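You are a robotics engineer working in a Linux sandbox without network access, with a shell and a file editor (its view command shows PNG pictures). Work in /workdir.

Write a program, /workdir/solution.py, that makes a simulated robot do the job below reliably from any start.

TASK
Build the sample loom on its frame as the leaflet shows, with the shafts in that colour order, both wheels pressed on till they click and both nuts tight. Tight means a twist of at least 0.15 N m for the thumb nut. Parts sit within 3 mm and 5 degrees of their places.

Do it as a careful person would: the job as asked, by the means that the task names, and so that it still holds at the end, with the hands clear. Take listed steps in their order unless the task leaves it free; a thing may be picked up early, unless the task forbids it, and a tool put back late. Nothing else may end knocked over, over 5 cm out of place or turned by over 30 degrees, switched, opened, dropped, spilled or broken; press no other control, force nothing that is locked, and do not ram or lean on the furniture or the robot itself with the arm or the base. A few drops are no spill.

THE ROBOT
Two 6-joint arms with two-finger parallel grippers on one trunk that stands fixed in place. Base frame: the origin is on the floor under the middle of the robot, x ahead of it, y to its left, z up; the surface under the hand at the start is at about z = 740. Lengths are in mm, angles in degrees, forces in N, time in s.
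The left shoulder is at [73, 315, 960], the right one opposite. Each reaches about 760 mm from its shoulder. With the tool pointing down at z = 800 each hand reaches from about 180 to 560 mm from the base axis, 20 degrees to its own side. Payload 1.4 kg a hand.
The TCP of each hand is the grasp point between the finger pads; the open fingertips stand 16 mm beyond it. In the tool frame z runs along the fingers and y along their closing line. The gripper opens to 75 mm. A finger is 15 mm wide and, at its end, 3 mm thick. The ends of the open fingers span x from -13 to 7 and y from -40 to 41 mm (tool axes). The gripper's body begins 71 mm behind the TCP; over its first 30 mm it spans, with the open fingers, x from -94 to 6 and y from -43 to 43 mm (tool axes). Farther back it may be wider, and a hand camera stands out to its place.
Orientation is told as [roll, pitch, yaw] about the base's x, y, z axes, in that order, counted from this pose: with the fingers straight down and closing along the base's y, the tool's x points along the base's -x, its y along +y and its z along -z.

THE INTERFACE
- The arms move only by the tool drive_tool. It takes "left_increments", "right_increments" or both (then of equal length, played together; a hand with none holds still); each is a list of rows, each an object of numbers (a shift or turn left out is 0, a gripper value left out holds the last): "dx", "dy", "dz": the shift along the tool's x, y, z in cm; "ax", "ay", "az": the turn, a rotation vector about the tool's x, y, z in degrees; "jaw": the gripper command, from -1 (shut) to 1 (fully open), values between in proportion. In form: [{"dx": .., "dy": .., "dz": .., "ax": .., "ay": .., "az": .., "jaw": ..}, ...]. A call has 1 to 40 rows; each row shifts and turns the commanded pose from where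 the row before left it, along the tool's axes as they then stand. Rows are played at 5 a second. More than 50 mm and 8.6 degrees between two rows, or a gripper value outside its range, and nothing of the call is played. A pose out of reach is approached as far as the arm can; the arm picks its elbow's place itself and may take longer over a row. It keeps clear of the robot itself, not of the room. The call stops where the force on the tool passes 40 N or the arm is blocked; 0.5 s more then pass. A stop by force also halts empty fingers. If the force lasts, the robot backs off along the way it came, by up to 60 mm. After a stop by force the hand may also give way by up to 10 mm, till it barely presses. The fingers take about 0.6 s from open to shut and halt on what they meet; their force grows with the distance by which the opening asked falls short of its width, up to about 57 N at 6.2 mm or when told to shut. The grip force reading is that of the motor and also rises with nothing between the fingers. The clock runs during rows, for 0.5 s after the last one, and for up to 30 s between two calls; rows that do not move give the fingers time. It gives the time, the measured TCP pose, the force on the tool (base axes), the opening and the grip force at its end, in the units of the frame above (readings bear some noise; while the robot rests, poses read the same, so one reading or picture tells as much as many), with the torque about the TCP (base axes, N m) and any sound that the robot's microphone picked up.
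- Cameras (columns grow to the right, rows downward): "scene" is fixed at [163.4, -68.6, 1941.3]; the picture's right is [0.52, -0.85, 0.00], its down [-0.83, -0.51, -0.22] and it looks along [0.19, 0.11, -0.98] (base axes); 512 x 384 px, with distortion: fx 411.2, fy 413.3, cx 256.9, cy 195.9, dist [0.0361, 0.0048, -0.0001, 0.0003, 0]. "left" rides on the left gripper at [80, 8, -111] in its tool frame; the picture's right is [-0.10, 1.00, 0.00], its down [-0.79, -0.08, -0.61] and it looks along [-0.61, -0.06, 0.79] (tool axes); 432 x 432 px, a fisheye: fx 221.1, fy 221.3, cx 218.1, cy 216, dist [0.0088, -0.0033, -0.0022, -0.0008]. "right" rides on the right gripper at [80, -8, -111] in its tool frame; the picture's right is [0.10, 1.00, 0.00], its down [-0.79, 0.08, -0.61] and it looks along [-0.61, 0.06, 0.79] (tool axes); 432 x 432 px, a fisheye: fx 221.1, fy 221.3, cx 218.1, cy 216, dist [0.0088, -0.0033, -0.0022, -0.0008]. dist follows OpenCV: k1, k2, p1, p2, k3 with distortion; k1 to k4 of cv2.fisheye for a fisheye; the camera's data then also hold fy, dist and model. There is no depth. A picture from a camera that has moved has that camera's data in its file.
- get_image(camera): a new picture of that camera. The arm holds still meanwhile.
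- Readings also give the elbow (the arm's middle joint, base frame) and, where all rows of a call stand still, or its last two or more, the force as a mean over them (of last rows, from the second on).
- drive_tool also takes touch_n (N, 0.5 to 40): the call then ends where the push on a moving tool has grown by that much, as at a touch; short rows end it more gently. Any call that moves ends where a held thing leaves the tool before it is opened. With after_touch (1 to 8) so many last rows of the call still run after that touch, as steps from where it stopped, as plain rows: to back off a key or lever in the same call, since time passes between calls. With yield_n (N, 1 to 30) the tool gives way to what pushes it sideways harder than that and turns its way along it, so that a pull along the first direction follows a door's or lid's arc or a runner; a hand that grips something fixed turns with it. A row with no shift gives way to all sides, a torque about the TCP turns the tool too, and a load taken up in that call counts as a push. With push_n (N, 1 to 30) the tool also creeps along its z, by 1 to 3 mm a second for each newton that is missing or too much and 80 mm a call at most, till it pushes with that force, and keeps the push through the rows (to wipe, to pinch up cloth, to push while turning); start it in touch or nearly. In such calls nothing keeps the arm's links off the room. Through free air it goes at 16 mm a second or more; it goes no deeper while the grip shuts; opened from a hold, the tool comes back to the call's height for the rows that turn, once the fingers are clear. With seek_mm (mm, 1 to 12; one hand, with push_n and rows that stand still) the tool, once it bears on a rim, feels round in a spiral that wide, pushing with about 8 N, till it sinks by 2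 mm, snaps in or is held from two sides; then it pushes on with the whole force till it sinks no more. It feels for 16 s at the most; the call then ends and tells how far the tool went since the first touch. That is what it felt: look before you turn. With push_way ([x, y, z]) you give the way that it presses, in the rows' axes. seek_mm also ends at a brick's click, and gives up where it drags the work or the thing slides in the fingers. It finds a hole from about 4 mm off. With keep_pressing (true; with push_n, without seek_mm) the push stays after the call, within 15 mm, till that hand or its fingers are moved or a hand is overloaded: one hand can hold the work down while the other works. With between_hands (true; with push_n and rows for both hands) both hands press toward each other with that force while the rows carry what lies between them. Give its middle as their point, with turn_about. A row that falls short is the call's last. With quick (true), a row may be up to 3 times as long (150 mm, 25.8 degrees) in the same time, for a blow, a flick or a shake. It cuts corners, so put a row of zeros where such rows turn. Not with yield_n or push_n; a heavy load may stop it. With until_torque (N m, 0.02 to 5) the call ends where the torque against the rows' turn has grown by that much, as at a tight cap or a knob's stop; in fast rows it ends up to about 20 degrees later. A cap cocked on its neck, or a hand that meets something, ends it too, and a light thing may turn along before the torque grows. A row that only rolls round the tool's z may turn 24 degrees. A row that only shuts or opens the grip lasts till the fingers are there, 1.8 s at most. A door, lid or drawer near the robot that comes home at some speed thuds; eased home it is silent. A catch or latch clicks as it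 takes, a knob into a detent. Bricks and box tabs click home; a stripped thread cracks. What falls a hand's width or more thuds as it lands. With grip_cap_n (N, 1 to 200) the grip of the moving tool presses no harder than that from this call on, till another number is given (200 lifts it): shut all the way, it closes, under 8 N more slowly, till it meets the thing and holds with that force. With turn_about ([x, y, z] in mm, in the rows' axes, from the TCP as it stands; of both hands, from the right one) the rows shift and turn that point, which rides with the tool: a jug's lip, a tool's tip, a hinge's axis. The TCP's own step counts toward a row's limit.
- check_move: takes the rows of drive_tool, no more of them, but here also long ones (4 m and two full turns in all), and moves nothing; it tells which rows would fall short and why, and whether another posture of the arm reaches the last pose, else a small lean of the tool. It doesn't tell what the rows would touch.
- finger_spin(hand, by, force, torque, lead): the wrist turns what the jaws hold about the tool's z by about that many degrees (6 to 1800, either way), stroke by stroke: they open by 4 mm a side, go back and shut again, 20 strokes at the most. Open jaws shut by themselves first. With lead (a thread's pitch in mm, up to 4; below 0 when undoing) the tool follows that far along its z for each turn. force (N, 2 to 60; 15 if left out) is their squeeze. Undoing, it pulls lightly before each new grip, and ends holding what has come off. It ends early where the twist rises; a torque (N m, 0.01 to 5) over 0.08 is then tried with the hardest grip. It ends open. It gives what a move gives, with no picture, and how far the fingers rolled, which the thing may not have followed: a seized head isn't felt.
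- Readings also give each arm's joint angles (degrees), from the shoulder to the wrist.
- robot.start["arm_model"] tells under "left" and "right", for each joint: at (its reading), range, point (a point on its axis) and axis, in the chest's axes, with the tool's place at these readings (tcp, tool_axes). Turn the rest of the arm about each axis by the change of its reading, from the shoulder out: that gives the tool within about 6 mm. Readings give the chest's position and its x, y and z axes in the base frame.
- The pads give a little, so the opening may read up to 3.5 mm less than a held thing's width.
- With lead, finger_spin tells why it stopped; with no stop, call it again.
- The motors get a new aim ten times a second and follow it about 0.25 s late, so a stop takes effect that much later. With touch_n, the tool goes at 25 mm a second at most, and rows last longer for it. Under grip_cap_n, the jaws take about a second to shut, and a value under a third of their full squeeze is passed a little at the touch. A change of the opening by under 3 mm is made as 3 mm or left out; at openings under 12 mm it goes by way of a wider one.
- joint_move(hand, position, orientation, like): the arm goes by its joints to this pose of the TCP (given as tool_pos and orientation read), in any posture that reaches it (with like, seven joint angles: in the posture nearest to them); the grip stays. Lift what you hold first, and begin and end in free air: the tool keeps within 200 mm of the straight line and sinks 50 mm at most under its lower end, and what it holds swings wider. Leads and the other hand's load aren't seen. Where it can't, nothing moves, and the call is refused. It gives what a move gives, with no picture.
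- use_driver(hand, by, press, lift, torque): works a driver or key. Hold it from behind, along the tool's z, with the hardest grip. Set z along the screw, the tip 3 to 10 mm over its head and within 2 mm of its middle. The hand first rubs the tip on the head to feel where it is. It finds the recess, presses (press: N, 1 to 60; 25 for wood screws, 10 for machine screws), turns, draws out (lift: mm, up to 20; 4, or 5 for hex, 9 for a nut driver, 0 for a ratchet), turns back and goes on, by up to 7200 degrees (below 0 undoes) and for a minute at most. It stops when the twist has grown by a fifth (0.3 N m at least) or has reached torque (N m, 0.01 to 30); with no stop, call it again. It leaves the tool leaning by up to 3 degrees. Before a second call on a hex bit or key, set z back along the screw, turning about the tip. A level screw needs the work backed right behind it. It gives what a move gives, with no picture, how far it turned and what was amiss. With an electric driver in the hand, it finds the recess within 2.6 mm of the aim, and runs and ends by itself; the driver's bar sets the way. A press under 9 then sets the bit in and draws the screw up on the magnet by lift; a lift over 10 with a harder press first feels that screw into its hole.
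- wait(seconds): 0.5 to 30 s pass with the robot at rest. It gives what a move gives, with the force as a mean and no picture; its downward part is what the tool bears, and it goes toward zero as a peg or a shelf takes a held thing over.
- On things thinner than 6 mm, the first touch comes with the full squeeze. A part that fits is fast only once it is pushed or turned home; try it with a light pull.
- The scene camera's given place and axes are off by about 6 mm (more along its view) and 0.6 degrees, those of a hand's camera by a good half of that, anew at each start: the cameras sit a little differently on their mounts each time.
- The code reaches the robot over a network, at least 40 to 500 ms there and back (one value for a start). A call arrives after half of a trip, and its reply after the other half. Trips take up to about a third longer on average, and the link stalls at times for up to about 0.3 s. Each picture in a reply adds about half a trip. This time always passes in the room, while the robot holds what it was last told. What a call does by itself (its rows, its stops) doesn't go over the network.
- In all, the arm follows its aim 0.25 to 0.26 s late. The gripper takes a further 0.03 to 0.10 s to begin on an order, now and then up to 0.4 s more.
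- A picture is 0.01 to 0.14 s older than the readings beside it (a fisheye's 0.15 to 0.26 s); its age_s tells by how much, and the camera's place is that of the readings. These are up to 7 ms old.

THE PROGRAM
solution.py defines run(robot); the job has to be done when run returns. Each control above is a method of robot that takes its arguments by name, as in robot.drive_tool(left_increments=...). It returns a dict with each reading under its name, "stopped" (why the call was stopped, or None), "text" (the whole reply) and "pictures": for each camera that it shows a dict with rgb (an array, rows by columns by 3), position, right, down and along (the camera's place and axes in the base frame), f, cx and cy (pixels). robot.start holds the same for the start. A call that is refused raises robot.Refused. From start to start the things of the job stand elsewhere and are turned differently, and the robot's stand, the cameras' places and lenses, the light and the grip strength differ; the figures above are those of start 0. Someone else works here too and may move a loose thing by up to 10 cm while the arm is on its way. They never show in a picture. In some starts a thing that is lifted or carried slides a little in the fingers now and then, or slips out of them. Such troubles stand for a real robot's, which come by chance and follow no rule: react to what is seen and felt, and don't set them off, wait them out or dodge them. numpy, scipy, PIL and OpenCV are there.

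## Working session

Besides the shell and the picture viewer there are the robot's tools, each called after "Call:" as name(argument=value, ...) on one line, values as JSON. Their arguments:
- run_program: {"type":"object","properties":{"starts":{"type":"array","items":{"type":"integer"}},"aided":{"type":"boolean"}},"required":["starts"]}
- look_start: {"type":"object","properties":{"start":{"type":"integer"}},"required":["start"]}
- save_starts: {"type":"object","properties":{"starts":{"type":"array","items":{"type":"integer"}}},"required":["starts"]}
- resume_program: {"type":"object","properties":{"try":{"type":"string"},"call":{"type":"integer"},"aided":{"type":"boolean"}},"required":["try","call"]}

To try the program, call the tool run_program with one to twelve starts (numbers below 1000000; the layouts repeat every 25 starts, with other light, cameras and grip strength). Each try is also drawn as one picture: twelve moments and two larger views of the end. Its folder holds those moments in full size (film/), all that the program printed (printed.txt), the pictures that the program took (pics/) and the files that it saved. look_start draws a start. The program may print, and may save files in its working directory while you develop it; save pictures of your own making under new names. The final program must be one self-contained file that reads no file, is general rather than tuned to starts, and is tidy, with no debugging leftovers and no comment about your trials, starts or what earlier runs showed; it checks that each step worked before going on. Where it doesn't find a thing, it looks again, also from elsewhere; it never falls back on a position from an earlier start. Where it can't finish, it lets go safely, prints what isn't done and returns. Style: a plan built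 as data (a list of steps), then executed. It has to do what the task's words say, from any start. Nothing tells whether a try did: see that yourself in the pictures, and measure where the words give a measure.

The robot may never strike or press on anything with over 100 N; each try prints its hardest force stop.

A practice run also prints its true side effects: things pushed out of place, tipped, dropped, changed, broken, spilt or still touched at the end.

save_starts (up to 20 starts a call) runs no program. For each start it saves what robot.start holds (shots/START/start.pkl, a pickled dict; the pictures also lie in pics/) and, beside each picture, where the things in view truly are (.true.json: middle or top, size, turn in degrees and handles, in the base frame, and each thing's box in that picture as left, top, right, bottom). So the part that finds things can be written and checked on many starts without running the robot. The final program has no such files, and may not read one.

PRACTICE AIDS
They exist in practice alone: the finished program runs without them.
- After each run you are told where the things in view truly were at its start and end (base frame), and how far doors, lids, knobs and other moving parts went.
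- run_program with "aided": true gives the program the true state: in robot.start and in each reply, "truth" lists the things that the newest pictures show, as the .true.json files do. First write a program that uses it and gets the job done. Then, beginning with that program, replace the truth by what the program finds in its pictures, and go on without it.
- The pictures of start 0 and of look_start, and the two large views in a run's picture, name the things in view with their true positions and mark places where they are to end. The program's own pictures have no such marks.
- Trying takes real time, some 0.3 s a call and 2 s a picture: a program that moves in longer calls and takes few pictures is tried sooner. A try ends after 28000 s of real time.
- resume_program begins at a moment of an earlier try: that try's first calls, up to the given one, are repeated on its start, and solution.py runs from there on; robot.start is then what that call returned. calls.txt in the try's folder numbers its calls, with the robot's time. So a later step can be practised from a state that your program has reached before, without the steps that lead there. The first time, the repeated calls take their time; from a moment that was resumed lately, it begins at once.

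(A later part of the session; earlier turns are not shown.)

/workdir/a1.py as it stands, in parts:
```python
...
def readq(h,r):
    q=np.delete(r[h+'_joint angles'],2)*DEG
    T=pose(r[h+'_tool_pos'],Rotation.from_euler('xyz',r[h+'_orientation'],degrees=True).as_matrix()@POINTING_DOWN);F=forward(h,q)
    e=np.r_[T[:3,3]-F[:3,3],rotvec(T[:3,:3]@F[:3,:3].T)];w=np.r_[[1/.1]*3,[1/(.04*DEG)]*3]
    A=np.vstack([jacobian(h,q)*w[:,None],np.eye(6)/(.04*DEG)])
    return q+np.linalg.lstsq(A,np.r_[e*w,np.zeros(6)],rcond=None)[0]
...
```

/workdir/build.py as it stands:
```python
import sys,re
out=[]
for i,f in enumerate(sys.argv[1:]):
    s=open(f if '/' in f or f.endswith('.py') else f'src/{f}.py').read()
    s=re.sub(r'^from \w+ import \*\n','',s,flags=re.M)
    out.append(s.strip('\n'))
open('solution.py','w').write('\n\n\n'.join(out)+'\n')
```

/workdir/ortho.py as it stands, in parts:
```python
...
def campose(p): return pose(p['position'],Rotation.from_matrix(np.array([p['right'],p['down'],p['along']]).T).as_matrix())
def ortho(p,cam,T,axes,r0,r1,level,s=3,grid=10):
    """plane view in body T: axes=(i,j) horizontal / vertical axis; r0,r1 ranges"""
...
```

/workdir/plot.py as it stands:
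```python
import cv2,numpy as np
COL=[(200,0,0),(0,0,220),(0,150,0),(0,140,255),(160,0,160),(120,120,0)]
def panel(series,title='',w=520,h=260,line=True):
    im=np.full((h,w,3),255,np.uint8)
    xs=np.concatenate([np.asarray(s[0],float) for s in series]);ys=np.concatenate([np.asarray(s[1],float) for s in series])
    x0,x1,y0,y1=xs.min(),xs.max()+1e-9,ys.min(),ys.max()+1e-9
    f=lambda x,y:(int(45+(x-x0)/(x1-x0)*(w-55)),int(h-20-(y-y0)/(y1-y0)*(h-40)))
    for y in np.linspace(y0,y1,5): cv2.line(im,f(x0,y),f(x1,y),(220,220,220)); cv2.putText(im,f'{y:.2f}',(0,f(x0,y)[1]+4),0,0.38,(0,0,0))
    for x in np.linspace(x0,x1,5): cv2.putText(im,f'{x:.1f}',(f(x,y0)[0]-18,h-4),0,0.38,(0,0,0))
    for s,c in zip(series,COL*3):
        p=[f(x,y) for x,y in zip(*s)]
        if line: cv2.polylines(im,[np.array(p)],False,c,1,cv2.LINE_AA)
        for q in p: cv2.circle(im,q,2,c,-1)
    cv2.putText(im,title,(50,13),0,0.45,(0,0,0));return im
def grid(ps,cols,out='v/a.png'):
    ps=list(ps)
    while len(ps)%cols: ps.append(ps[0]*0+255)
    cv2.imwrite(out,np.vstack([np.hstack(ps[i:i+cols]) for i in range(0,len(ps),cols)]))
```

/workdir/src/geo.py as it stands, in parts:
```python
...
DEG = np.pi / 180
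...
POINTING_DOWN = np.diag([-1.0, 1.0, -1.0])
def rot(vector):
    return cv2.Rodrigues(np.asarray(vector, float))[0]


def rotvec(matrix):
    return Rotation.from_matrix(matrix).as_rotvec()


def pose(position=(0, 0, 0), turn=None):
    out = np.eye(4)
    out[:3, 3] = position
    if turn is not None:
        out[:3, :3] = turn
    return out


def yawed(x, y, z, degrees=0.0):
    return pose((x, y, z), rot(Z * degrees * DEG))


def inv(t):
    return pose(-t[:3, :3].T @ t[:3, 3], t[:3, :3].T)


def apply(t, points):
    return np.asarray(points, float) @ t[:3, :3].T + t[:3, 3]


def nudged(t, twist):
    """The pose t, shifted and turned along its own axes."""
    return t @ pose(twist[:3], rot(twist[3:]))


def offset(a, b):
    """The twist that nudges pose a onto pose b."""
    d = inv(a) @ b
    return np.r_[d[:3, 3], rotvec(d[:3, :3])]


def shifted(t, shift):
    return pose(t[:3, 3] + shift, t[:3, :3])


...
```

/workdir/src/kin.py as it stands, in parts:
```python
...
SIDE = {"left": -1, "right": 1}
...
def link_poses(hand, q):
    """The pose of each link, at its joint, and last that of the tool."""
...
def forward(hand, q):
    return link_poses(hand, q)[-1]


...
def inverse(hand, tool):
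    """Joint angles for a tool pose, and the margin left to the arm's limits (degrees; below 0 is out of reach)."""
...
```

Call:
run_program(starts=[3])

```text
start 3: the program ran to its end; ended at 112 s after 86 calls; force stops 0; side effects: sl frame is still touched; picture: runs/008_start3/film.png
truly, at the start (base frame, mm): heddle shaft middle [326.0, 240.0, 846.0], turned -91.0 degrees; heddle shaft middle [368.0, 239.0, 846.0], turned -91.0 degrees; heddle shaft middle [410.0, 238.0, 846.0], turned -91.0 degrees; heddle shaft middle [452.0, 238.0, 846.0], turned -91.0 degrees; reed middle [284.0, 240.0, 798.0], turned -91.0 degrees; castle post middle [531.0, 324.0, 848.0], turned -91.0 degrees; beater arm middle [531.0, 269.0, 818.0], turned -91.0 degrees; castle post middle [529.0, 159.0, 848.0], turned 89.0 degrees; beater arm middle [530.0, 214.0, 818.0], turned 89.0 degrees; apron roller middle [289.0, -451.0, 767.0], turned -180.0 degrees; cross beam middle [404.0, -445.0, 757.0], turned -90.0 degrees; apron roller middle [349.0, -451.0, 767.0], turned -180.0 degrees; cross beam middle [456.0, -445.0, 757.0], turned -90.0 degrees; beater cap middle [509.0, -445.0, 765.0], turned -90.0 degrees; castle top middle [582.0, -445.0, 764.0], turned -90.0 degrees; ratchet wheel middle [303.0, 100.0, 772.0], turned -1.0 degrees
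truly, at the end (base frame, mm): heddle shaft middle [326.0, 240.0, 846.0], turned -91.0 degrees; heddle shaft middle [368.0, 239.0, 846.0], turned -91.0 degrees; heddle shaft middle [410.0, 238.0, 846.0], turned -91.0 degrees; heddle shaft middle [452.0, 238.0, 846.0], turned -91.0 degrees; reed middle [284.0, 240.0, 798.0], turned -91.0 degrees; castle post middle [531.0, 324.0, 848.0], turned -91.0 degrees; beater arm middle [531.0, 269.0, 818.0], turned -91.0 degrees; castle post middle [529.0, 159.0, 848.0], turned 89.0 degrees; beater arm middle [530.0, 214.0, 818.0], turned 89.0 degrees; apron roller middle [289.0, -451.0, 767.0], turned -180.0 degrees; cross beam middle [404.0, -445.0, 757.0], turned -90.0 degrees; apron roller middle [349.0, -451.0, 767.0], turned -180.0 degrees; cross beam middle [456.0, -445.0, 757.0], turned -90.0 degrees; beater cap middle [509.0, -445.0, 765.0], turned -90.0 degrees; castle top middle [582.0, -445.0, 764.0], turned -90.0 degrees; ratchet wheel middle [303.0, 100.0, 772.0], turned -1.0 degrees
```

```bash
cd /workdir; python3 -c "
from a1 import *
L=pickle.load(open('runs/008_start3/log.pkl','rb'))
p=None
for qc,r,t in L:
    q=readq('right',r)
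    print(t.ljust(6),' '.join('%5.2f'%x for x in (q-L[0][0])/DEG),'|',' '.join('%5.2f'%x for x in (qc-q)/DEG))
"
```

```text
jm     -0.34 -0.62 -0.59  0.30 -0.22 -0.13 |  0.34  0.62  0.59 -0.30  0.22  0.13
wait   -0.13 -0.56 -0.55  0.26 -0.29 -0.16 |  0.13  0.56  0.55 -0.26  0.29  0.16
wait   -0.13 -0.54 -0.55  0.27 -0.29 -0.16 |  0.13  0.54  0.55 -0.27  0.29  0.16
wait   -0.13 -0.53 -0.54  0.26 -0.29 -0.16 |  0.13  0.53  0.54 -0.26  0.29  0.16
wait   -0.12 -0.50 -0.53  0.28 -0.30 -0.15 |  0.12  0.50  0.53 -0.28  0.30  0.15
zero   -0.13 -0.52 -0.51  0.30 -0.30 -0.16 |  0.13  0.52  0.51 -0.30  0.30  0.16
zero   -0.11 -0.51 -0.51  0.29 -0.28 -0.15 |  0.11  0.51  0.51 -0.29  0.28  0.15
zero   -0.10 -0.52 -0.50  0.30 -0.29 -0.20 |  0.10  0.52  0.50 -0.30  0.29  0.20
zero   -0.10 -0.53 -0.46  0.26 -0.29 -0.20 |  0.10  0.53  0.46 -0.26  0.29  0.20
zero   -0.10 -0.53 -0.44  0.26 -0.29 -0.19 |  0.10  0.53  0.44 -0.26  0.29  0.19
zero   -0.09 -0.52 -0.44  0.25 -0.29 -0.19 |  0.09  0.52  0.44 -0.25  0.29  0.19
big     1.73  1.39  1.62  1.41  1.59  1.62 |  0.27  0.61  0.38  0.59  0.41  0.38
wait    1.75  1.40  1.67  1.40  1.59  1.62 |  0.25  0.60  0.33  0.60  0.41  0.38
wait    1.76  1.40  1.68  1.40  1.58  1.63 |  0.24  0.60  0.32  0.60  0.42  0.37
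wait    1.76  1.43  1.68  1.41  1.58  1.63 |  0.24  0.57  0.32  0.59  0.42  0.37
tiny    1.77  1.46  1.67  1.38  1.58  1.64 |  0.26  0.57  0.36  0.65  0.45  0.39
tiny    1.81  1.44  1.87  1.40  1.59  1.66 |  0.25  0.62  0.19  0.66  0.47  0.40
tiny    1.81  1.44  1.88  1.40  1.59  1.66 |  0.28  0.65  0.21  0.69  0.50  0.43
tiny    2.02  1.59  2.17  1.59  1.88  1.93 |  0.10  0.53 -0.05  0.53  0.24  0.19
tiny    2.03  1.60  2.19  1.69  1.92  1.94 |  0.12  0.55 -0.04  0.46  0.23  0.21
tiny    2.06  1.63  2.19  1.67  1.91  1.96 |  0.12  0.55 -0.01  0.51  0.27  0.22
tiny    2.06  1.71  2.16  1.68  1.91  1.96 |  0.15  0.50  0.05  0.53  0.30  0.25
tiny    2.09  1.65  2.28  1.69  1.98  2.07 |  0.15  0.59 -0.04  0.55  0.26  0.17
tiny    2.10  1.68  2.27  1.71  1.97  2.08 |  0.17  0.59  0.00  0.56  0.30  0.19
tiny    2.22  1.83  2.27  1.98  2.09  2.06 |  0.08  0.47  0.03  0.32  0.21  0.24
tiny    2.24  1.82  2.28  1.99  2.09  2.06 |  0.09  0.51  0.05  0.34  0.24  0.27
tiny    2.24  1.83  2.29  1.98  2.09  2.06 |  0.12  0.53  0.07  0.38  0.27  0.30
tiny    2.25  1.88  2.28  1.98  2.09  2.07 |  0.14  0.51  0.11  0.41  0.30  0.32
tiny    2.26  1.90  2.28  2.01  2.07  2.03 |  0.16  0.52  0.14  0.41  0.35  0.39
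tiny    2.33  1.87  2.41  1.99  2.08  2.06 |  0.12  0.58  0.04  0.46  0.37  0.39
tiny    2.33  1.89  2.41  2.02  2.07  2.06 |  0.15  0.59  0.07  0.46  0.41  0.42
zero10  2.33  1.87  2.47  1.98  2.07  2.07 |  0.15  0.61  0.01  0.50  0.41  0.41
zero10  2.36  1.88  2.50  1.98  2.11  2.04 |  0.12  0.60 -0.02  0.50  0.37  0.44
zero10  2.37  1.90  2.48  2.01  2.10  2.05 |  0.11  0.58  0.00  0.47  0.38  0.43
slow    2.74  2.40  2.67  2.47  2.58  2.65 |  0.24  0.58  0.31  0.51  0.40  0.33
slow    3.12  2.87  3.58  2.51  3.10  2.93 |  0.36  0.61 -0.10  0.97  0.38  0.55
slow    3.87  3.48  3.99  3.40  3.76  3.75 |  0.11  0.50 -0.01  0.58  0.22  0.23
slow    4.27  3.81  4.62  3.63  3.99  4.14 |  0.21  0.67 -0.14  0.85  0.49  0.34
slow    4.86  4.40  5.48  4.19  4.60  4.55 |  0.12  0.58 -0.50  0.79  0.38  0.43
slow    5.35  5.12  5.94  4.95  5.17  5.44 |  0.13  0.36 -0.46  0.53  0.31  0.04
slow    5.94  5.58  6.13  5.11  5.67  5.76 |  0.04  0.40 -0.15  0.87  0.31  0.22
slow    6.27  5.63  6.05  5.37  6.31  6.24 |  0.21  0.85  0.43  1.11  0.17  0.24
slow    6.55  5.63  6.07  5.39  6.79  6.48 |  0.43  1.35  0.91  1.59  0.19  0.50
slow    6.90  5.60  6.09  5.49  7.49  6.97 |  0.58  1.88  1.39  1.99 -0.01  0.51
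j0      6.90  5.60  6.09  5.49  7.49  6.97 |  0.68  1.88  1.39  1.99 -0.01  0.51
j0      7.01  5.61  6.09  5.50  7.67  7.02 |  0.67  1.87  1.39  1.98 -0.19  0.46
j0      7.02  5.62  6.09  5.50  7.67  7.03 |  0.76  1.86  1.39  1.98 -0.19  0.45
j0      7.19  5.61  6.07  5.50  7.92  7.12 |  0.69  1.87  1.41  1.98 -0.44  0.36
j0      7.22  5.62  6.05  5.55  7.98  7.13 |  0.76  1.86  1.43  1.93 -0.50  0.35
j0      7.22  5.61  6.06  5.55  7.98  7.13 |  0.86  1.87  1.42  1.93 -0.50  0.35
j0      7.43  5.59  6.10  5.50  8.28  7.04 |  0.75  1.89  1.38  1.98 -0.80  0.44
j0      7.43  5.58  6.06  5.56  8.28  7.05 |  0.85  1.90  1.42  1.92 -0.80  0.43
j0      7.55  5.59  6.06  5.53  8.48  7.07 |  0.83  1.89  1.42  1.95 -1.00  0.41
j0      7.68  5.59  6.05  5.56  8.68  7.13 |  0.80  1.89  1.43  1.92 -1.20  0.35
j0      7.78  5.58  6.04  5.55  8.83  7.14 |  0.80  1.90  1.44  1.93 -1.35  0.34
j0      7.83  5.59  6.04  5.55  8.90  7.16 |  0.85  1.89  1.44  1.93 -1.42  0.32
j0      8.03  5.60  5.99  5.60  9.18  7.06 |  0.75  1.88  1.49  1.88 -1.70  0.42
j0      8.15  5.59  6.00  5.59  9.40  7.13 |  0.73  1.89  1.48  1.89 -1.92  0.35
j2      8.15  5.59  6.00  5.59  9.40  7.13 |  0.73  1.89  1.58  1.89 -1.92  0.35
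j2      8.15  5.59  6.00  5.59  9.40  7.13 |  0.73  1.89  1.68  1.89 -1.92  0.35
j2      8.15  5.59  6.00  5.59  9.40  7.13 |  0.73  1.89  1.78  1.89 -1.92  0.35
j2      8.15  5.59  6.00  5.59  9.38  7.08 |  0.73  1.89  1.88  1.89 -1.90  0.40
j2      8.15  5.39  6.28  5.28  9.36  7.07 |  0.73  2.09  1.70  2.20 -1.88  0.41
j2      8.15  5.41  6.28  5.27  9.36  7.07 |  0.73  2.07  1.80  2.21 -1.88  0.41
j2      8.25  5.44  6.26  5.33  9.52  7.13 |  0.63  2.04  1.92  2.15 -2.04  0.35
j2      8.23  5.43  6.28  5.27  9.51  7.07 |  0.65  2.05  2.00  2.21 -2.03  0.41
j2      8.25  5.44  6.28  5.27  9.52  7.12 |  0.63  2.04  2.10  2.21 -2.04  0.36
j2      8.25  5.44  6.28  5.27  9.52  7.12 |  0.63  2.04  2.20  2.21 -2.04  0.36
j2      8.26  5.20  6.66  4.85  9.51  7.12 |  0.62  2.28  1.92  2.63 -2.03  0.36
j2      8.26  5.12  6.79  4.68  9.52  7.12 |  0.62  2.36  1.89  2.80 -2.04  0.36
j2      8.26  5.02  6.96  4.57  9.51  7.06 |  0.62  2.46  1.82  2.91 -2.03  0.42
j2      8.25  5.03  6.95  4.57  9.51  7.06 |  0.63  2.45  1.93  2.91 -2.03  0.42
j4      8.24  5.01  6.97  4.54  9.52  7.06 |  0.64  2.47  1.91  2.94 -1.94  0.42
j4      8.24  5.01  6.95  4.58  9.51  7.05 |  0.64  2.47  1.93  2.90 -1.83  0.43
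j4      8.24  5.01  6.95  4.58  9.51  7.05 |  0.64  2.47  1.93  2.90 -1.73  0.43
j4      8.24  5.01  6.95  4.58  9.51  7.05 |  0.64  2.47  1.93  2.90 -1.63  0.43
j4      8.27  5.00  6.96  4.56  9.59  7.22 |  0.61  2.48  1.92  2.92 -1.61  0.26
j4      8.27  4.94  7.05  4.47  9.59  7.21 |  0.61  2.54  1.83  3.01 -1.51  0.27
j4      8.29  4.98  6.99  4.55  9.67  7.14 |  0.59  2.50  1.89  2.93 -1.49  0.34
j4      8.31  4.98  6.99  4.55  9.69  7.14 |  0.57  2.50  1.89  2.93 -1.41  0.34
j4      8.29  4.93  7.04  4.50  9.69  7.13 |  0.59  2.55  1.84  2.98 -1.31  0.35
j4      8.34  4.96  7.01  4.56  9.81  7.36 |  0.54  2.52  1.87  2.92 -1.33  0.12
j4      8.33  4.96  7.01  4.56  9.82  7.36 |  0.55  2.52  1.87  2.92 -1.24  0.12
j4      8.33  4.96  7.01  4.56  9.82  7.36 |  0.55  2.52  1.87  2.92 -1.14  0.12
j4      8.33  4.96  7.01  4.56  9.82  7.36 |  0.55  2.52  1.87  2.92 -1.04  0.12
j4      8.35  4.94  6.99  4.64  9.89  7.26 |  0.53  2.54  1.89  2.84 -1.01  0.22
```

```bash
cd /workdir; cat > e1.py <<'EOF'
import pickle
def ori(T): return Rotation.from_matrix(T[:3,:3]@POINTING_DOWN.T).as_euler('xyz',degrees=True).tolist()
def row(a,b):
    d=offset(a,b); return dict(zip(('dx','dy','dz','ax','ay','az'),np.r_[d[:3]/10,d[3:]/DEG].tolist()))
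def run(robot):
    LOG=[];rng=np.random.default_rng(0)
    T={'right':pose((480,-330,930),rot(Y*-40*DEG)@POINTING_DOWN),'left':pose((450,400,1100),rot(Y*-70*DEG)@POINTING_DOWN)}
    q0={}
    for h in T:
        r=robot.joint_move(hand=h,position=T[h][:3,3].tolist(),orientation=ori(T[h])); q0[h]=inverse(h,T[h])[0]
    LOG.append((dict(q0),r,'jm'))
    cur=np.zeros(6)
    def mv(path,tag):
        nonlocal cur
        rows={}
        for h in T:
            P=[T[h]]+[forward(h,q0[h]+s*DEG) for s in path]; T[h]=P[-1]
            rows[h+'_increments']=[row(a,b) for a,b in zip(P,P[1:])]
        r=robot.drive_tool(**rows);cur=path[-1]
        LOG.append(({h:q0[h]+cur*DEG for h in T},r,tag))
    mode=int(round(robot.start['time_s']))
    for j in (0,2,4):
        mv([cur+np.eye(6)[j]*1.5],'pre')
        for i in range(14): mv([cur+np.eye(6)[j]*0.05],f'j{j}')
    for name,amps in (('d1',[1,-.9,.8,-.7,.6,-.5,.4,-.3,0]),('d2',[.9,.9,-.75,-.75,.6,.6,-.45,-.45,.3,.3,0]),('d3',list(np.linspace(.9,.3,16)*(-1)**np.arange(16))+[0])):
        for i in range(12):
            t=rng.uniform(-1.5,1.5,6)
            mv([(t+cur)/2,t]+[t+a*np.array([.6,1,.8,1,.8,.8]) for a in amps],name)
    pickle.dump(LOG,open('log.pkl','wb'))
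EOF
python3 build.py geo kin e1.py
```

```text
(no output)
```

Call:
run_program(starts=[3])

```text
start 3: the program ran to its end; ended at 180 s after 83 calls; force stops 0; side effects: none; picture: runs/009_start3/film.png
truly, at the start (base frame, mm): heddle shaft middle [326.0, 240.0, 846.0], turned -91.0 degrees; heddle shaft middle [368.0, 239.0, 846.0], turned -91.0 degrees; heddle shaft middle [410.0, 238.0, 846.0], turned -91.0 degrees; heddle shaft middle [452.0, 238.0, 846.0], turned -91.0 degrees; reed middle [284.0, 240.0, 798.0], turned -91.0 degrees; castle post middle [531.0, 324.0, 848.0], turned -91.0 degrees; beater arm middle [531.0, 269.0, 818.0], turned -91.0 degrees; castle post middle [529.0, 159.0, 848.0], turned 89.0 degrees; beater arm middle [530.0, 214.0, 818.0], turned 89.0 degrees; apron roller middle [289.0, -451.0, 767.0], turned -180.0 degrees; cross beam middle [404.0, -445.0, 757.0], turned -90.0 degrees; apron roller middle [349.0, -451.0, 767.0], turned -180.0 degrees; cross beam middle [456.0, -445.0, 757.0], turned -90.0 degrees; beater cap middle [509.0, -445.0, 765.0], turned -90.0 degrees; castle top middle [582.0, -445.0, 764.0], turned -90.0 degrees; ratchet wheel middle [303.0, 100.0, 772.0], turned -1.0 degrees
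truly, at the end (base frame, mm): heddle shaft middle [326.0, 240.0, 846.0], turned -91.0 degrees; heddle shaft middle [368.0, 239.0, 846.0], turned -91.0 degrees; heddle shaft middle [410.0, 238.0, 846.0], turned -91.0 degrees; heddle shaft middle [452.0, 238.0, 846.0], turned -91.0 degrees; reed middle [284.0, 240.0, 798.0], turned -91.0 degrees; castle post middle [531.0, 324.0, 848.0], turned -91.0 degrees; beater arm middle [531.0, 269.0, 818.0], turned -91.0 degrees; castle post middle [529.0, 159.0, 848.0], turned 89.0 degrees; beater arm middle [530.0, 214.0, 818.0], turned 89.0 degrees; apron roller middle [289.0, -451.0, 767.0], turned -180.0 degrees; cross beam middle [404.0, -445.0, 757.0], turned -90.0 degrees; apron roller middle [349.0, -451.0, 767.0], turned -180.0 degrees; cross beam middle [456.0, -445.0, 757.0], turned -90.0 degrees; beater cap middle [509.0, -445.0, 765.0], turned -90.0 degrees; castle top middle [582.0, -445.0, 764.0], turned -90.0 degrees; ratchet wheel middle [303.0, 100.0, 772.0], turned -1.0 degrees
```

```bash
cd /workdir; python3 -c "
from a1 import *
np.set_printoptions(precision=2,suppress=True,linewidth=200)
L=pickle.load(open('runs/009_start3/log.pkl','rb'))
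for h in ('right','left'):
  for j in (0,2,4):
    q=np.array([readq(h,r) for qc,r,t in L if t==f'j{j}']);c=np.array([qc[h] for qc,r,t in L if t==f'j{j}'])
    print(h,j,'lag',((c-q)/DEG)[:,j],'others range',np.ptp(q,axis=0)/DEG)
  for n in ('d1','d2','d3'):
    q=np.array([readq(h,r) for qc,r,t in L if t==n]);c=np.array([qc[h] for qc,r,t in L if t==n])
    e=np.array([forward(h,a)[:3,3]-forward(h,b)[:3,3] for a,b in zip(q,c)])
    print(h,n,((c-q)/DEG).mean(0),((c-q)/DEG).std(0),e.mean(0),e.std(0))
"
```

```text
right 0 lag [0.24 0.29 0.2  0.24 0.28 0.22 0.26 0.31 0.16 0.2  0.24 0.28 0.34 0.32] others range [0.57 0.06 0.12 0.03 0.58 0.29]
right 2 lag [0.39 0.43 0.23 0.06 0.11 0.16 0.09 0.06 0.11 0.16 0.19 0.24 0.22 0.27] others range [0.2  0.04 0.78 0.24 0.05 0.1 ]
right 4 lag [0.39 0.44 0.49 0.21 0.28 0.33 0.38 0.43 0.48 0.53 0.56 0.61 0.17 0.22] others range [0.07 0.05 0.25 0.31 0.83 0.1 ]
right d1 [-0.19 -0.05 -0.24  0.07 -0.2  -0.07] [0.14 0.18 0.27 0.15 0.08 0.09] [-0.87  0.94 -1.69] [1.02 0.99 1.29]
right d2 [-0.15 -0.19 -0.19 -0.   -0.09 -0.04] [0.09 0.12 0.16 0.17 0.12 0.13] [-1.08  0.95 -2.53] [0.49 0.62 0.52]
right d3 [-0.24 -0.01 -0.25  0.07 -0.15 -0.13] [0.1  0.1  0.14 0.17 0.08 0.08] [-0.94  1.55 -1.51] [0.71 0.67 1.11]
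left 0 lag [0.28 0.32 0.36 0.41 0.24 0.28 0.38 0.41 0.36 0.4  0.38 0.29 0.44 0.41] others range [0.54 0.08 0.17 0.1  0.41 0.04]
left 2 lag [0.4  0.45 0.53 0.44 0.21 0.23 0.21 0.22 0.23 0.28 0.3  0.38 0.42 0.44] others range [0.21 0.08 0.64 0.1  0.1  0.08]
left 4 lag [0.61 0.66 0.71 0.76 0.81 0.86 0.92 0.96 1.01 1.06 1.14 1.16 0.63 0.68] others range [0.19 0.03 0.13 0.21 0.61 0.19]
left d1 [ 0.19 -0.1  -0.1  -0.17  0.25  0.12] [0.11 0.11 0.15 0.15 0.13 0.07] [-0.56  0.53 -2.01] [0.39 0.55 1.03]
left d2 [ 0.1  -0.05 -0.12 -0.27  0.14 -0.03] [0.13 0.15 0.15 0.12 0.17 0.09] [-0.84 -0.01 -2.13] [0.45 0.54 0.97]
left d3 [ 0.09 -0.15 -0.07 -0.1   0.06  0.01] [0.07 0.14 0.13 0.12 0.08 0.07] [-0.14  0.46 -1.84] [0.54 0.43 0.59]
```

```bash
cd /workdir; cat > a2.py <<'EOF'
from a1 import *
from ortho import campose
from scipy.optimize import least_squares
np.set_printoptions(precision=2,suppress=True,linewidth=200)
L=pickle.load(open('runs/006_start3/log.pkl','rb'));C,FX=pickle.load(open('fit.pkl','rb'))
def grav(h,q):
    *lk,t=link_poses(h,q);s=SIDE[h]
    com=[apply(lk[1],(0,0,132)),apply(lk[2],(130,0,55)),apply(lk[3],(60,0,30)),apply(lk[4],(20,0,0)),apply(lk[5],(75,0,-10))];m=[1.3,.95,.45,.35,.75]
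    ax=[l[:3,:3]@a for l,a in zip(lk,(Z*s,Y,Y,Y,-Z*s,X*s))]
    return np.array([sum(m[i]*9.81e-3*np.cross(com[i]-lk[j][:3,3],-Z)@ax[j] for i in range(5) if i+1>=j) for j in range(6)])
for h in SIDE:
    idx=[i for i in range(len(L)) if L[i][0]==h and i not in (24,25,26,6,41)]
    Q=[readq(h,L[i][1]) for i in idx];G=[grav(h,q) for q in Q]
    M=[inv(forward(h,q))@campose(L[i][2]) for q,i in zip(Q,idx)];print(h,'mount',M[0][:3,3],np.array([offset(M[0],m) for m in M]).std(0)*[1,1,1,57,57,57]);M=M[0]
    prev=[np.sign(Q[k]-Q[max(k-1,0)]) for k in range(len(Q))]
    for name,use in (('offs',(0,0,0)),('flex',(1,0,0)),('flex+signG',(1,1,0)),('flex+dir',(1,0,1))):
        def res(x,raw=False):
            o=[]
            for q,g,i,p in zip(Q,G,idx,prev):
                T=yawed(x[12],x[13],x[14],x[15])@nudged(forward(h,q+(x[:6]+use[0]*x[16:22]*g+use[1]*x[22:28]*np.tanh(g/.1)+use[2]*x[22:28]*p)*DEG)@M,x[6:12]*[1,1,1,DEG,DEG,DEG])
                # compare 200 mm ahead of the camera
                a=T@pose((0,0,200));b=C[i]@pose((0,0,200))
                o.append(np.r_[a[:3,3]-b[:3,3],rotvec(a[:3,:3]@b[:3,:3].T)/DEG])
            o=np.array(o)
            if raw: return o
            return np.r_[(o/[.5,.5,.5,.15,.15,.15]).ravel(),x/np.r_[[3]*6,[3]*3,[.4]*3,[1.5,1.5,1,.1],[.5]*6,[.3]*6]]
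        r=least_squares(res,np.zeros(28),loss='soft_l1');x=r.x
        print(name,'rms',res(x,True).std(0),'\n   off',x[:6],'mount',x[6:12],'glob',x[12:16],'flex',x[16:22],x[22:])
EOF
python3 a2.py
```

```text
left mount [  80.43    7.5  -110.49] [0.48 0.76 0.49 0.15 0.13 0.13]
offs rms [0.8  1.16 0.92 0.28 0.17 0.14] 
   off [-0.11  0.32 -0.15 -0.36 -0.86  1.87] mount [-0.2   0.7  -4.61  0.07  0.26  0.15] glob [-2.06  1.52  0.45  0.04] flex [0. 0. 0. 0. 0. 0.] [0. 0. 0. 0. 0. 0.]
flex rms [0.73 1.15 0.92 0.3  0.12 0.14] 
   off [-0.07 -0.25 -0.72 -0.41 -0.78  1.92] mount [-0.09  0.14 -4.09  0.11  0.2   0.11] glob [-1.62  1.56  0.66  0.03] flex [ 0.    0.04  0.13  0.09 -0.18  0.01] [0. 0. 0. 0. 0. 0.]
flex+signG rms [0.61 1.14 0.92 0.3  0.13 0.14] 
   off [-0.04 -0.31 -0.55 -0.59 -0.78  1.95] mount [-0.08  0.34 -4.23  0.06  0.22  0.12] glob [-1.4   1.67  0.76  0.03] flex [ 0.    0.05  0.13  0.02 -0.27  0.01] [-0.   -0.   -0.01  0.17  0.08  0.03]
flex+dir rms [0.71 1.   0.5  0.26 0.12 0.13] 
   off [-0.16 -0.33 -1.27 -0.34 -0.75  1.82] mount [ 0.07 -0.01 -3.79  0.08  0.24  0.13] glob [-1.93  0.69  0.93  0.03] flex [ 0.    0.06  0.21  0.11 -0.27  0.01] [-0.02 -0.11  0.01  0.03 -0.16  0.03]
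right mount [  80.31   -7.15 -109.94] [0.77 0.72 0.66 0.09 0.1  0.09]
offs rms [0.49 0.89 0.65 0.18 0.14 0.12] 
   off [-0.19  0.23  0.04 -0.47 -1.14  4.11] mount [ 3.07  1.92 -0.59  0.33  0.1   0.03] glob [-1.46 -5.47  1.27 -0.03] flex [0. 0. 0. 0. 0. 0.] [0. 0. 0. 0. 0. 0.]
flex rms [0.49 0.84 0.62 0.16 0.13 0.12] 
   off [-0.21 -0.09  0.8  -0.47 -1.16  4.09] mount [3.1  0.92 0.45 0.32 0.09 0.02] glob [-1.25 -5.49  1.89 -0.03] flex [ 0.    0.02 -0.15  0.47  0.24  0.  ] [0. 0. 0. 0. 0. 0.]
flex+signG rms [0.49 0.84 0.61 0.15 0.13 0.13] 
   off [-0.22 -0.09  0.81 -0.49 -1.18  4.08] mount [3.13 0.67 0.71 0.32 0.09 0.01] glob [-1.28 -5.5   2.29 -0.03] flex [ 0.    0.02 -0.15  0.49 -0.12  0.  ] [ 0.   -0.    0.01  0.02  0.1   0.  ]
flex+dir rms [0.51 0.77 0.54 0.17 0.12 0.1 ] 
   off [-0.23 -0.24 -0.02 -0.23 -1.15  4.08] mount [3.05 0.97 0.32 0.35 0.11 0.03] glob [-1.33 -5.34  0.63 -0.03] flex [ 0.    0.03 -0.03  0.46  0.27  0.  ] [-0.04  0.05  0.08 -0.05  0.02 -0.06]
```

```bash
cd /workdir; cat > a3.py <<'EOF'
from a1 import *
from ortho import campose
np.set_printoptions(precision=4,suppress=True,linewidth=200)
for h in SIDE:
    M=[];E=[]
    for i in range(25):
        s=pickle.load(open(f'shots/{i}/start.pkl','rb'))
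        T=pose(s[h+'_tool_pos'],Rotation.from_euler('xyz',s[h+'_orientation'],degrees=True).as_matrix()@POINTING_DOWN)
        M.append(inv(T)@campose(s['pictures'][h]))
    d=np.array([offset(M[0],m) for m in M]);m=nudged(M[0],d.mean(0));print(h,m[:3,3],rotvec(m[:3,:3])/DEG,d.std(0)*[1,1,1,57,57,57]);print(m[:3,:3].T)
EOF
python3 a3.py
```

```text
left [  80.3773    7.8319 -110.2701] [-28.4646 -31.3556  91.7455] [0.3418 0.2295 0.3588 0.0671 0.0414 0.0493]
[[-0.0971  0.9953 -0.0002]
 [-0.787  -0.0769 -0.6122]
 [-0.6093 -0.0593  0.7907]]
right [  80.1601   -7.8594 -110.0796] [-30.5861 -27.7144  81.0758] [0.8073 0.4682 0.398  0.0706 0.0496 0.0587]
[[ 0.0979  0.9952 -0.0001]
 [-0.7869  0.0773 -0.6123]
 [-0.6093  0.06    0.7907]]
```

```bash
cd /workdir; cat > e1.py <<'EOF'
import pickle
def ori(T): return Rotation.from_matrix(T[:3,:3]@POINTING_DOWN.T).as_euler('xyz',degrees=True).tolist()
def tl(p,yaw,tilt): return pose(p,rot(Z*yaw*DEG)@rot(Y*-tilt*DEG)@POINTING_DOWN)
def run(robot):
    LOG=[];G=[];rng=np.random.default_rng(0)
    def jm(h,T):
        try: return robot.joint_move(hand=h,position=T[:3,3].tolist(),orientation=ori(T))
        except robot.Refused as e: print('refused',h,T[:3,3])
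    def pic(h,into):
        r=robot.wait(seconds=0.6); into.append((h,r,robot.get_image(camera=h)['pictures'][h]))
    jm('right',tl((330,-100,1010),90,60))
    for yaw,tilt in ((0,0),(-90,10),(0,60)):
        jm('left',tl((360,110,990),yaw,tilt)); pic('right',G)
    jm('left',tl((300,450,1020),0,20))
    jm('right',tl((450,-560,800),0,60))
    for j in (1,0.33,-0.33,-1):
        robot.drive_tool(right_increments=[{'jaw':j}]*3); pic('right',G)
    robot.drive_tool(right_increments=[{'jaw':1}]*3)
    jm('right',tl((350,-450,1000),0,30))
    for h in ('right','left'):
        n=0
        while n<26:
            p=(rng.uniform(300,600),rng.uniform(-330,-60) if h=='right' else rng.uniform(-130,150),rng.uniform(930,1020) if h=='right' else rng.uniform(1030,1100))
            T=tl(p,rng.uniform(-70,90)*SIDE[h],rng.uniform(0,60))
            if inverse(h,T)[1]<5: continue
            ax=T[:3,2];hit=T[:3,3]+T[:3,0]*80+ax*(780-T[2,3])/ax[2]
            if np.linalg.norm(hit[:2]-(432,-100 if h=='right' else 0))>170: continue
            if jm(h,T): pic(h,LOG); n+=1
        jm(h,tl((300,-450*SIDE[h],1030),0,25))
    pickle.dump(LOG,open('log.pkl','wb'));pickle.dump(G,open('grip.pkl','wb'))
EOF
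python3 build.py geo kin e1.py
```

```text
(no output)
```

Call:
run_program(starts=[3])

```text
start 3: the program ran to its end; ended at 204 s after 184 calls; force stops 0; side effects: none; picture: runs/010_start3/film.png
truly, at the start (base frame, mm): heddle shaft middle [326.0, 240.0, 846.0], turned -91.0 degrees; heddle shaft middle [368.0, 239.0, 846.0], turned -91.0 degrees; heddle shaft middle [410.0, 238.0, 846.0], turned -91.0 degrees; heddle shaft middle [452.0, 238.0, 846.0], turned -91.0 degrees; reed middle [284.0, 240.0, 798.0], turned -91.0 degrees; castle post middle [531.0, 324.0, 848.0], turned -91.0 degrees; beater arm middle [531.0, 269.0, 818.0], turned -91.0 degrees; castle post middle [529.0, 159.0, 848.0], turned 89.0 degrees; beater arm middle [530.0, 214.0, 818.0], turned 89.0 degrees; apron roller middle [289.0, -451.0, 767.0], turned -180.0 degrees; cross beam middle [404.0, -445.0, 757.0], turned -90.0 degrees; apron roller middle [349.0, -451.0, 767.0], turned -180.0 degrees; cross beam middle [456.0, -445.0, 757.0], turned -90.0 degrees; beater cap middle [509.0, -445.0, 765.0], turned -90.0 degrees; castle top middle [582.0, -445.0, 764.0], turned -90.0 degrees; ratchet wheel middle [303.0, 100.0, 772.0], turned -1.0 degrees
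truly, at the end (base frame, mm): heddle shaft middle [326.0, 240.0, 846.0], turned -91.0 degrees; heddle shaft middle [368.0, 239.0, 846.0], turned -91.0 degrees; heddle shaft middle [410.0, 238.0, 846.0], turned -91.0 degrees; heddle shaft middle [452.0, 238.0, 846.0], turned -91.0 degrees; reed middle [284.0, 240.0, 798.0], turned -91.0 degrees; castle post middle [531.0, 324.0, 848.0], turned -91.0 degrees; beater arm middle [531.0, 269.0, 818.0], turned -91.0 degrees; castle post middle [529.0, 159.0, 848.0], turned 89.0 degrees; beater arm middle [530.0, 214.0, 818.0], turned 89.0 degrees; apron roller middle [289.0, -451.0, 767.0], turned -180.0 degrees; cross beam middle [404.0, -445.0, 757.0], turned -90.0 degrees; apron roller middle [349.0, -451.0, 767.0], turned -180.0 degrees; cross beam middle [456.0, -445.0, 757.0], turned -90.0 degrees; beater cap middle [509.0, -445.0, 765.0], turned -90.0 degrees; castle top middle [582.0, -445.0, 764.0], turned -90.0 degrees; ratchet wheel middle [303.0, 100.0, 772.0], turned -1.0 degrees
```

```bash
cd /workdir; cat > a4.py <<'EOF'
from a1 import *
from ortho import *
G=pickle.load(open('runs/010_start3/grip.pkl','rb'))
OFF={'left':np.array([-0.11,0.32,-0.15,-0.36,-0.86,1.87])*DEG,'right':np.array([-0.19,0.23,0.04,-0.47,-1.14,4.11])*DEG}
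o=[]
for (h,r,p),ax,lev,r0 in zip(G[:2],((0,2),(1,2)),(-10,-44),((-140,130),(-135,135))):
    q=readq('right',r);cam=forward('right',q+OFF['right'])@inv(forward('right',q))@campose(p)@pose((3,2,-0.5))
    cam[:3,3]+=(-1.5,-5.5,1.3)
    T=shifted(forward('left',readq('left',r)+OFF['left']),(-2,1.5,.5))
    print(apply(inv(T),cam[:3,3]))
    o.append(ortho(p,cam,T,ax,r0,(-270,30),lev,2.6))
cv2.imwrite('v/a.png',np.hstack(o))
o=[]
for h,r,p in G[3:]:
    print(r['right_gripper_width'])
    im=cv2.resize(p['rgb'][160:400,40:380,::-1].copy(),None,fx=2.2,fy=2.2,interpolation=cv2.INTER_CUBIC);im=(255*(im/255)**.6).astype(np.uint8)
    for u in range(40,380,20): x=int((u-40+.5)*2.2);im[:,x]=im[:,x]*.7+(70,70,0);cv2.putText(im,str(u),(x,10),0,.35,(255,255,255))
    for v in range(160,400,20): y=int((v-160+.5)*2.2);im[y]=im[y]*.7+(70,70,0);cv2.putText(im,str(v),(0,y),0,.35,(255,255,255))
    o.append(im)
cv2.imwrite('v/b.png',np.vstack([np.hstack(o[:2]),np.hstack(o[2:])]))
EOF
python3 a4.py
```

```text
[  43.91395882 -346.84022821    4.51366831]
[-346.29959633  -48.24478339   53.71012129]
74.9
49.9
25.0
0.0
```

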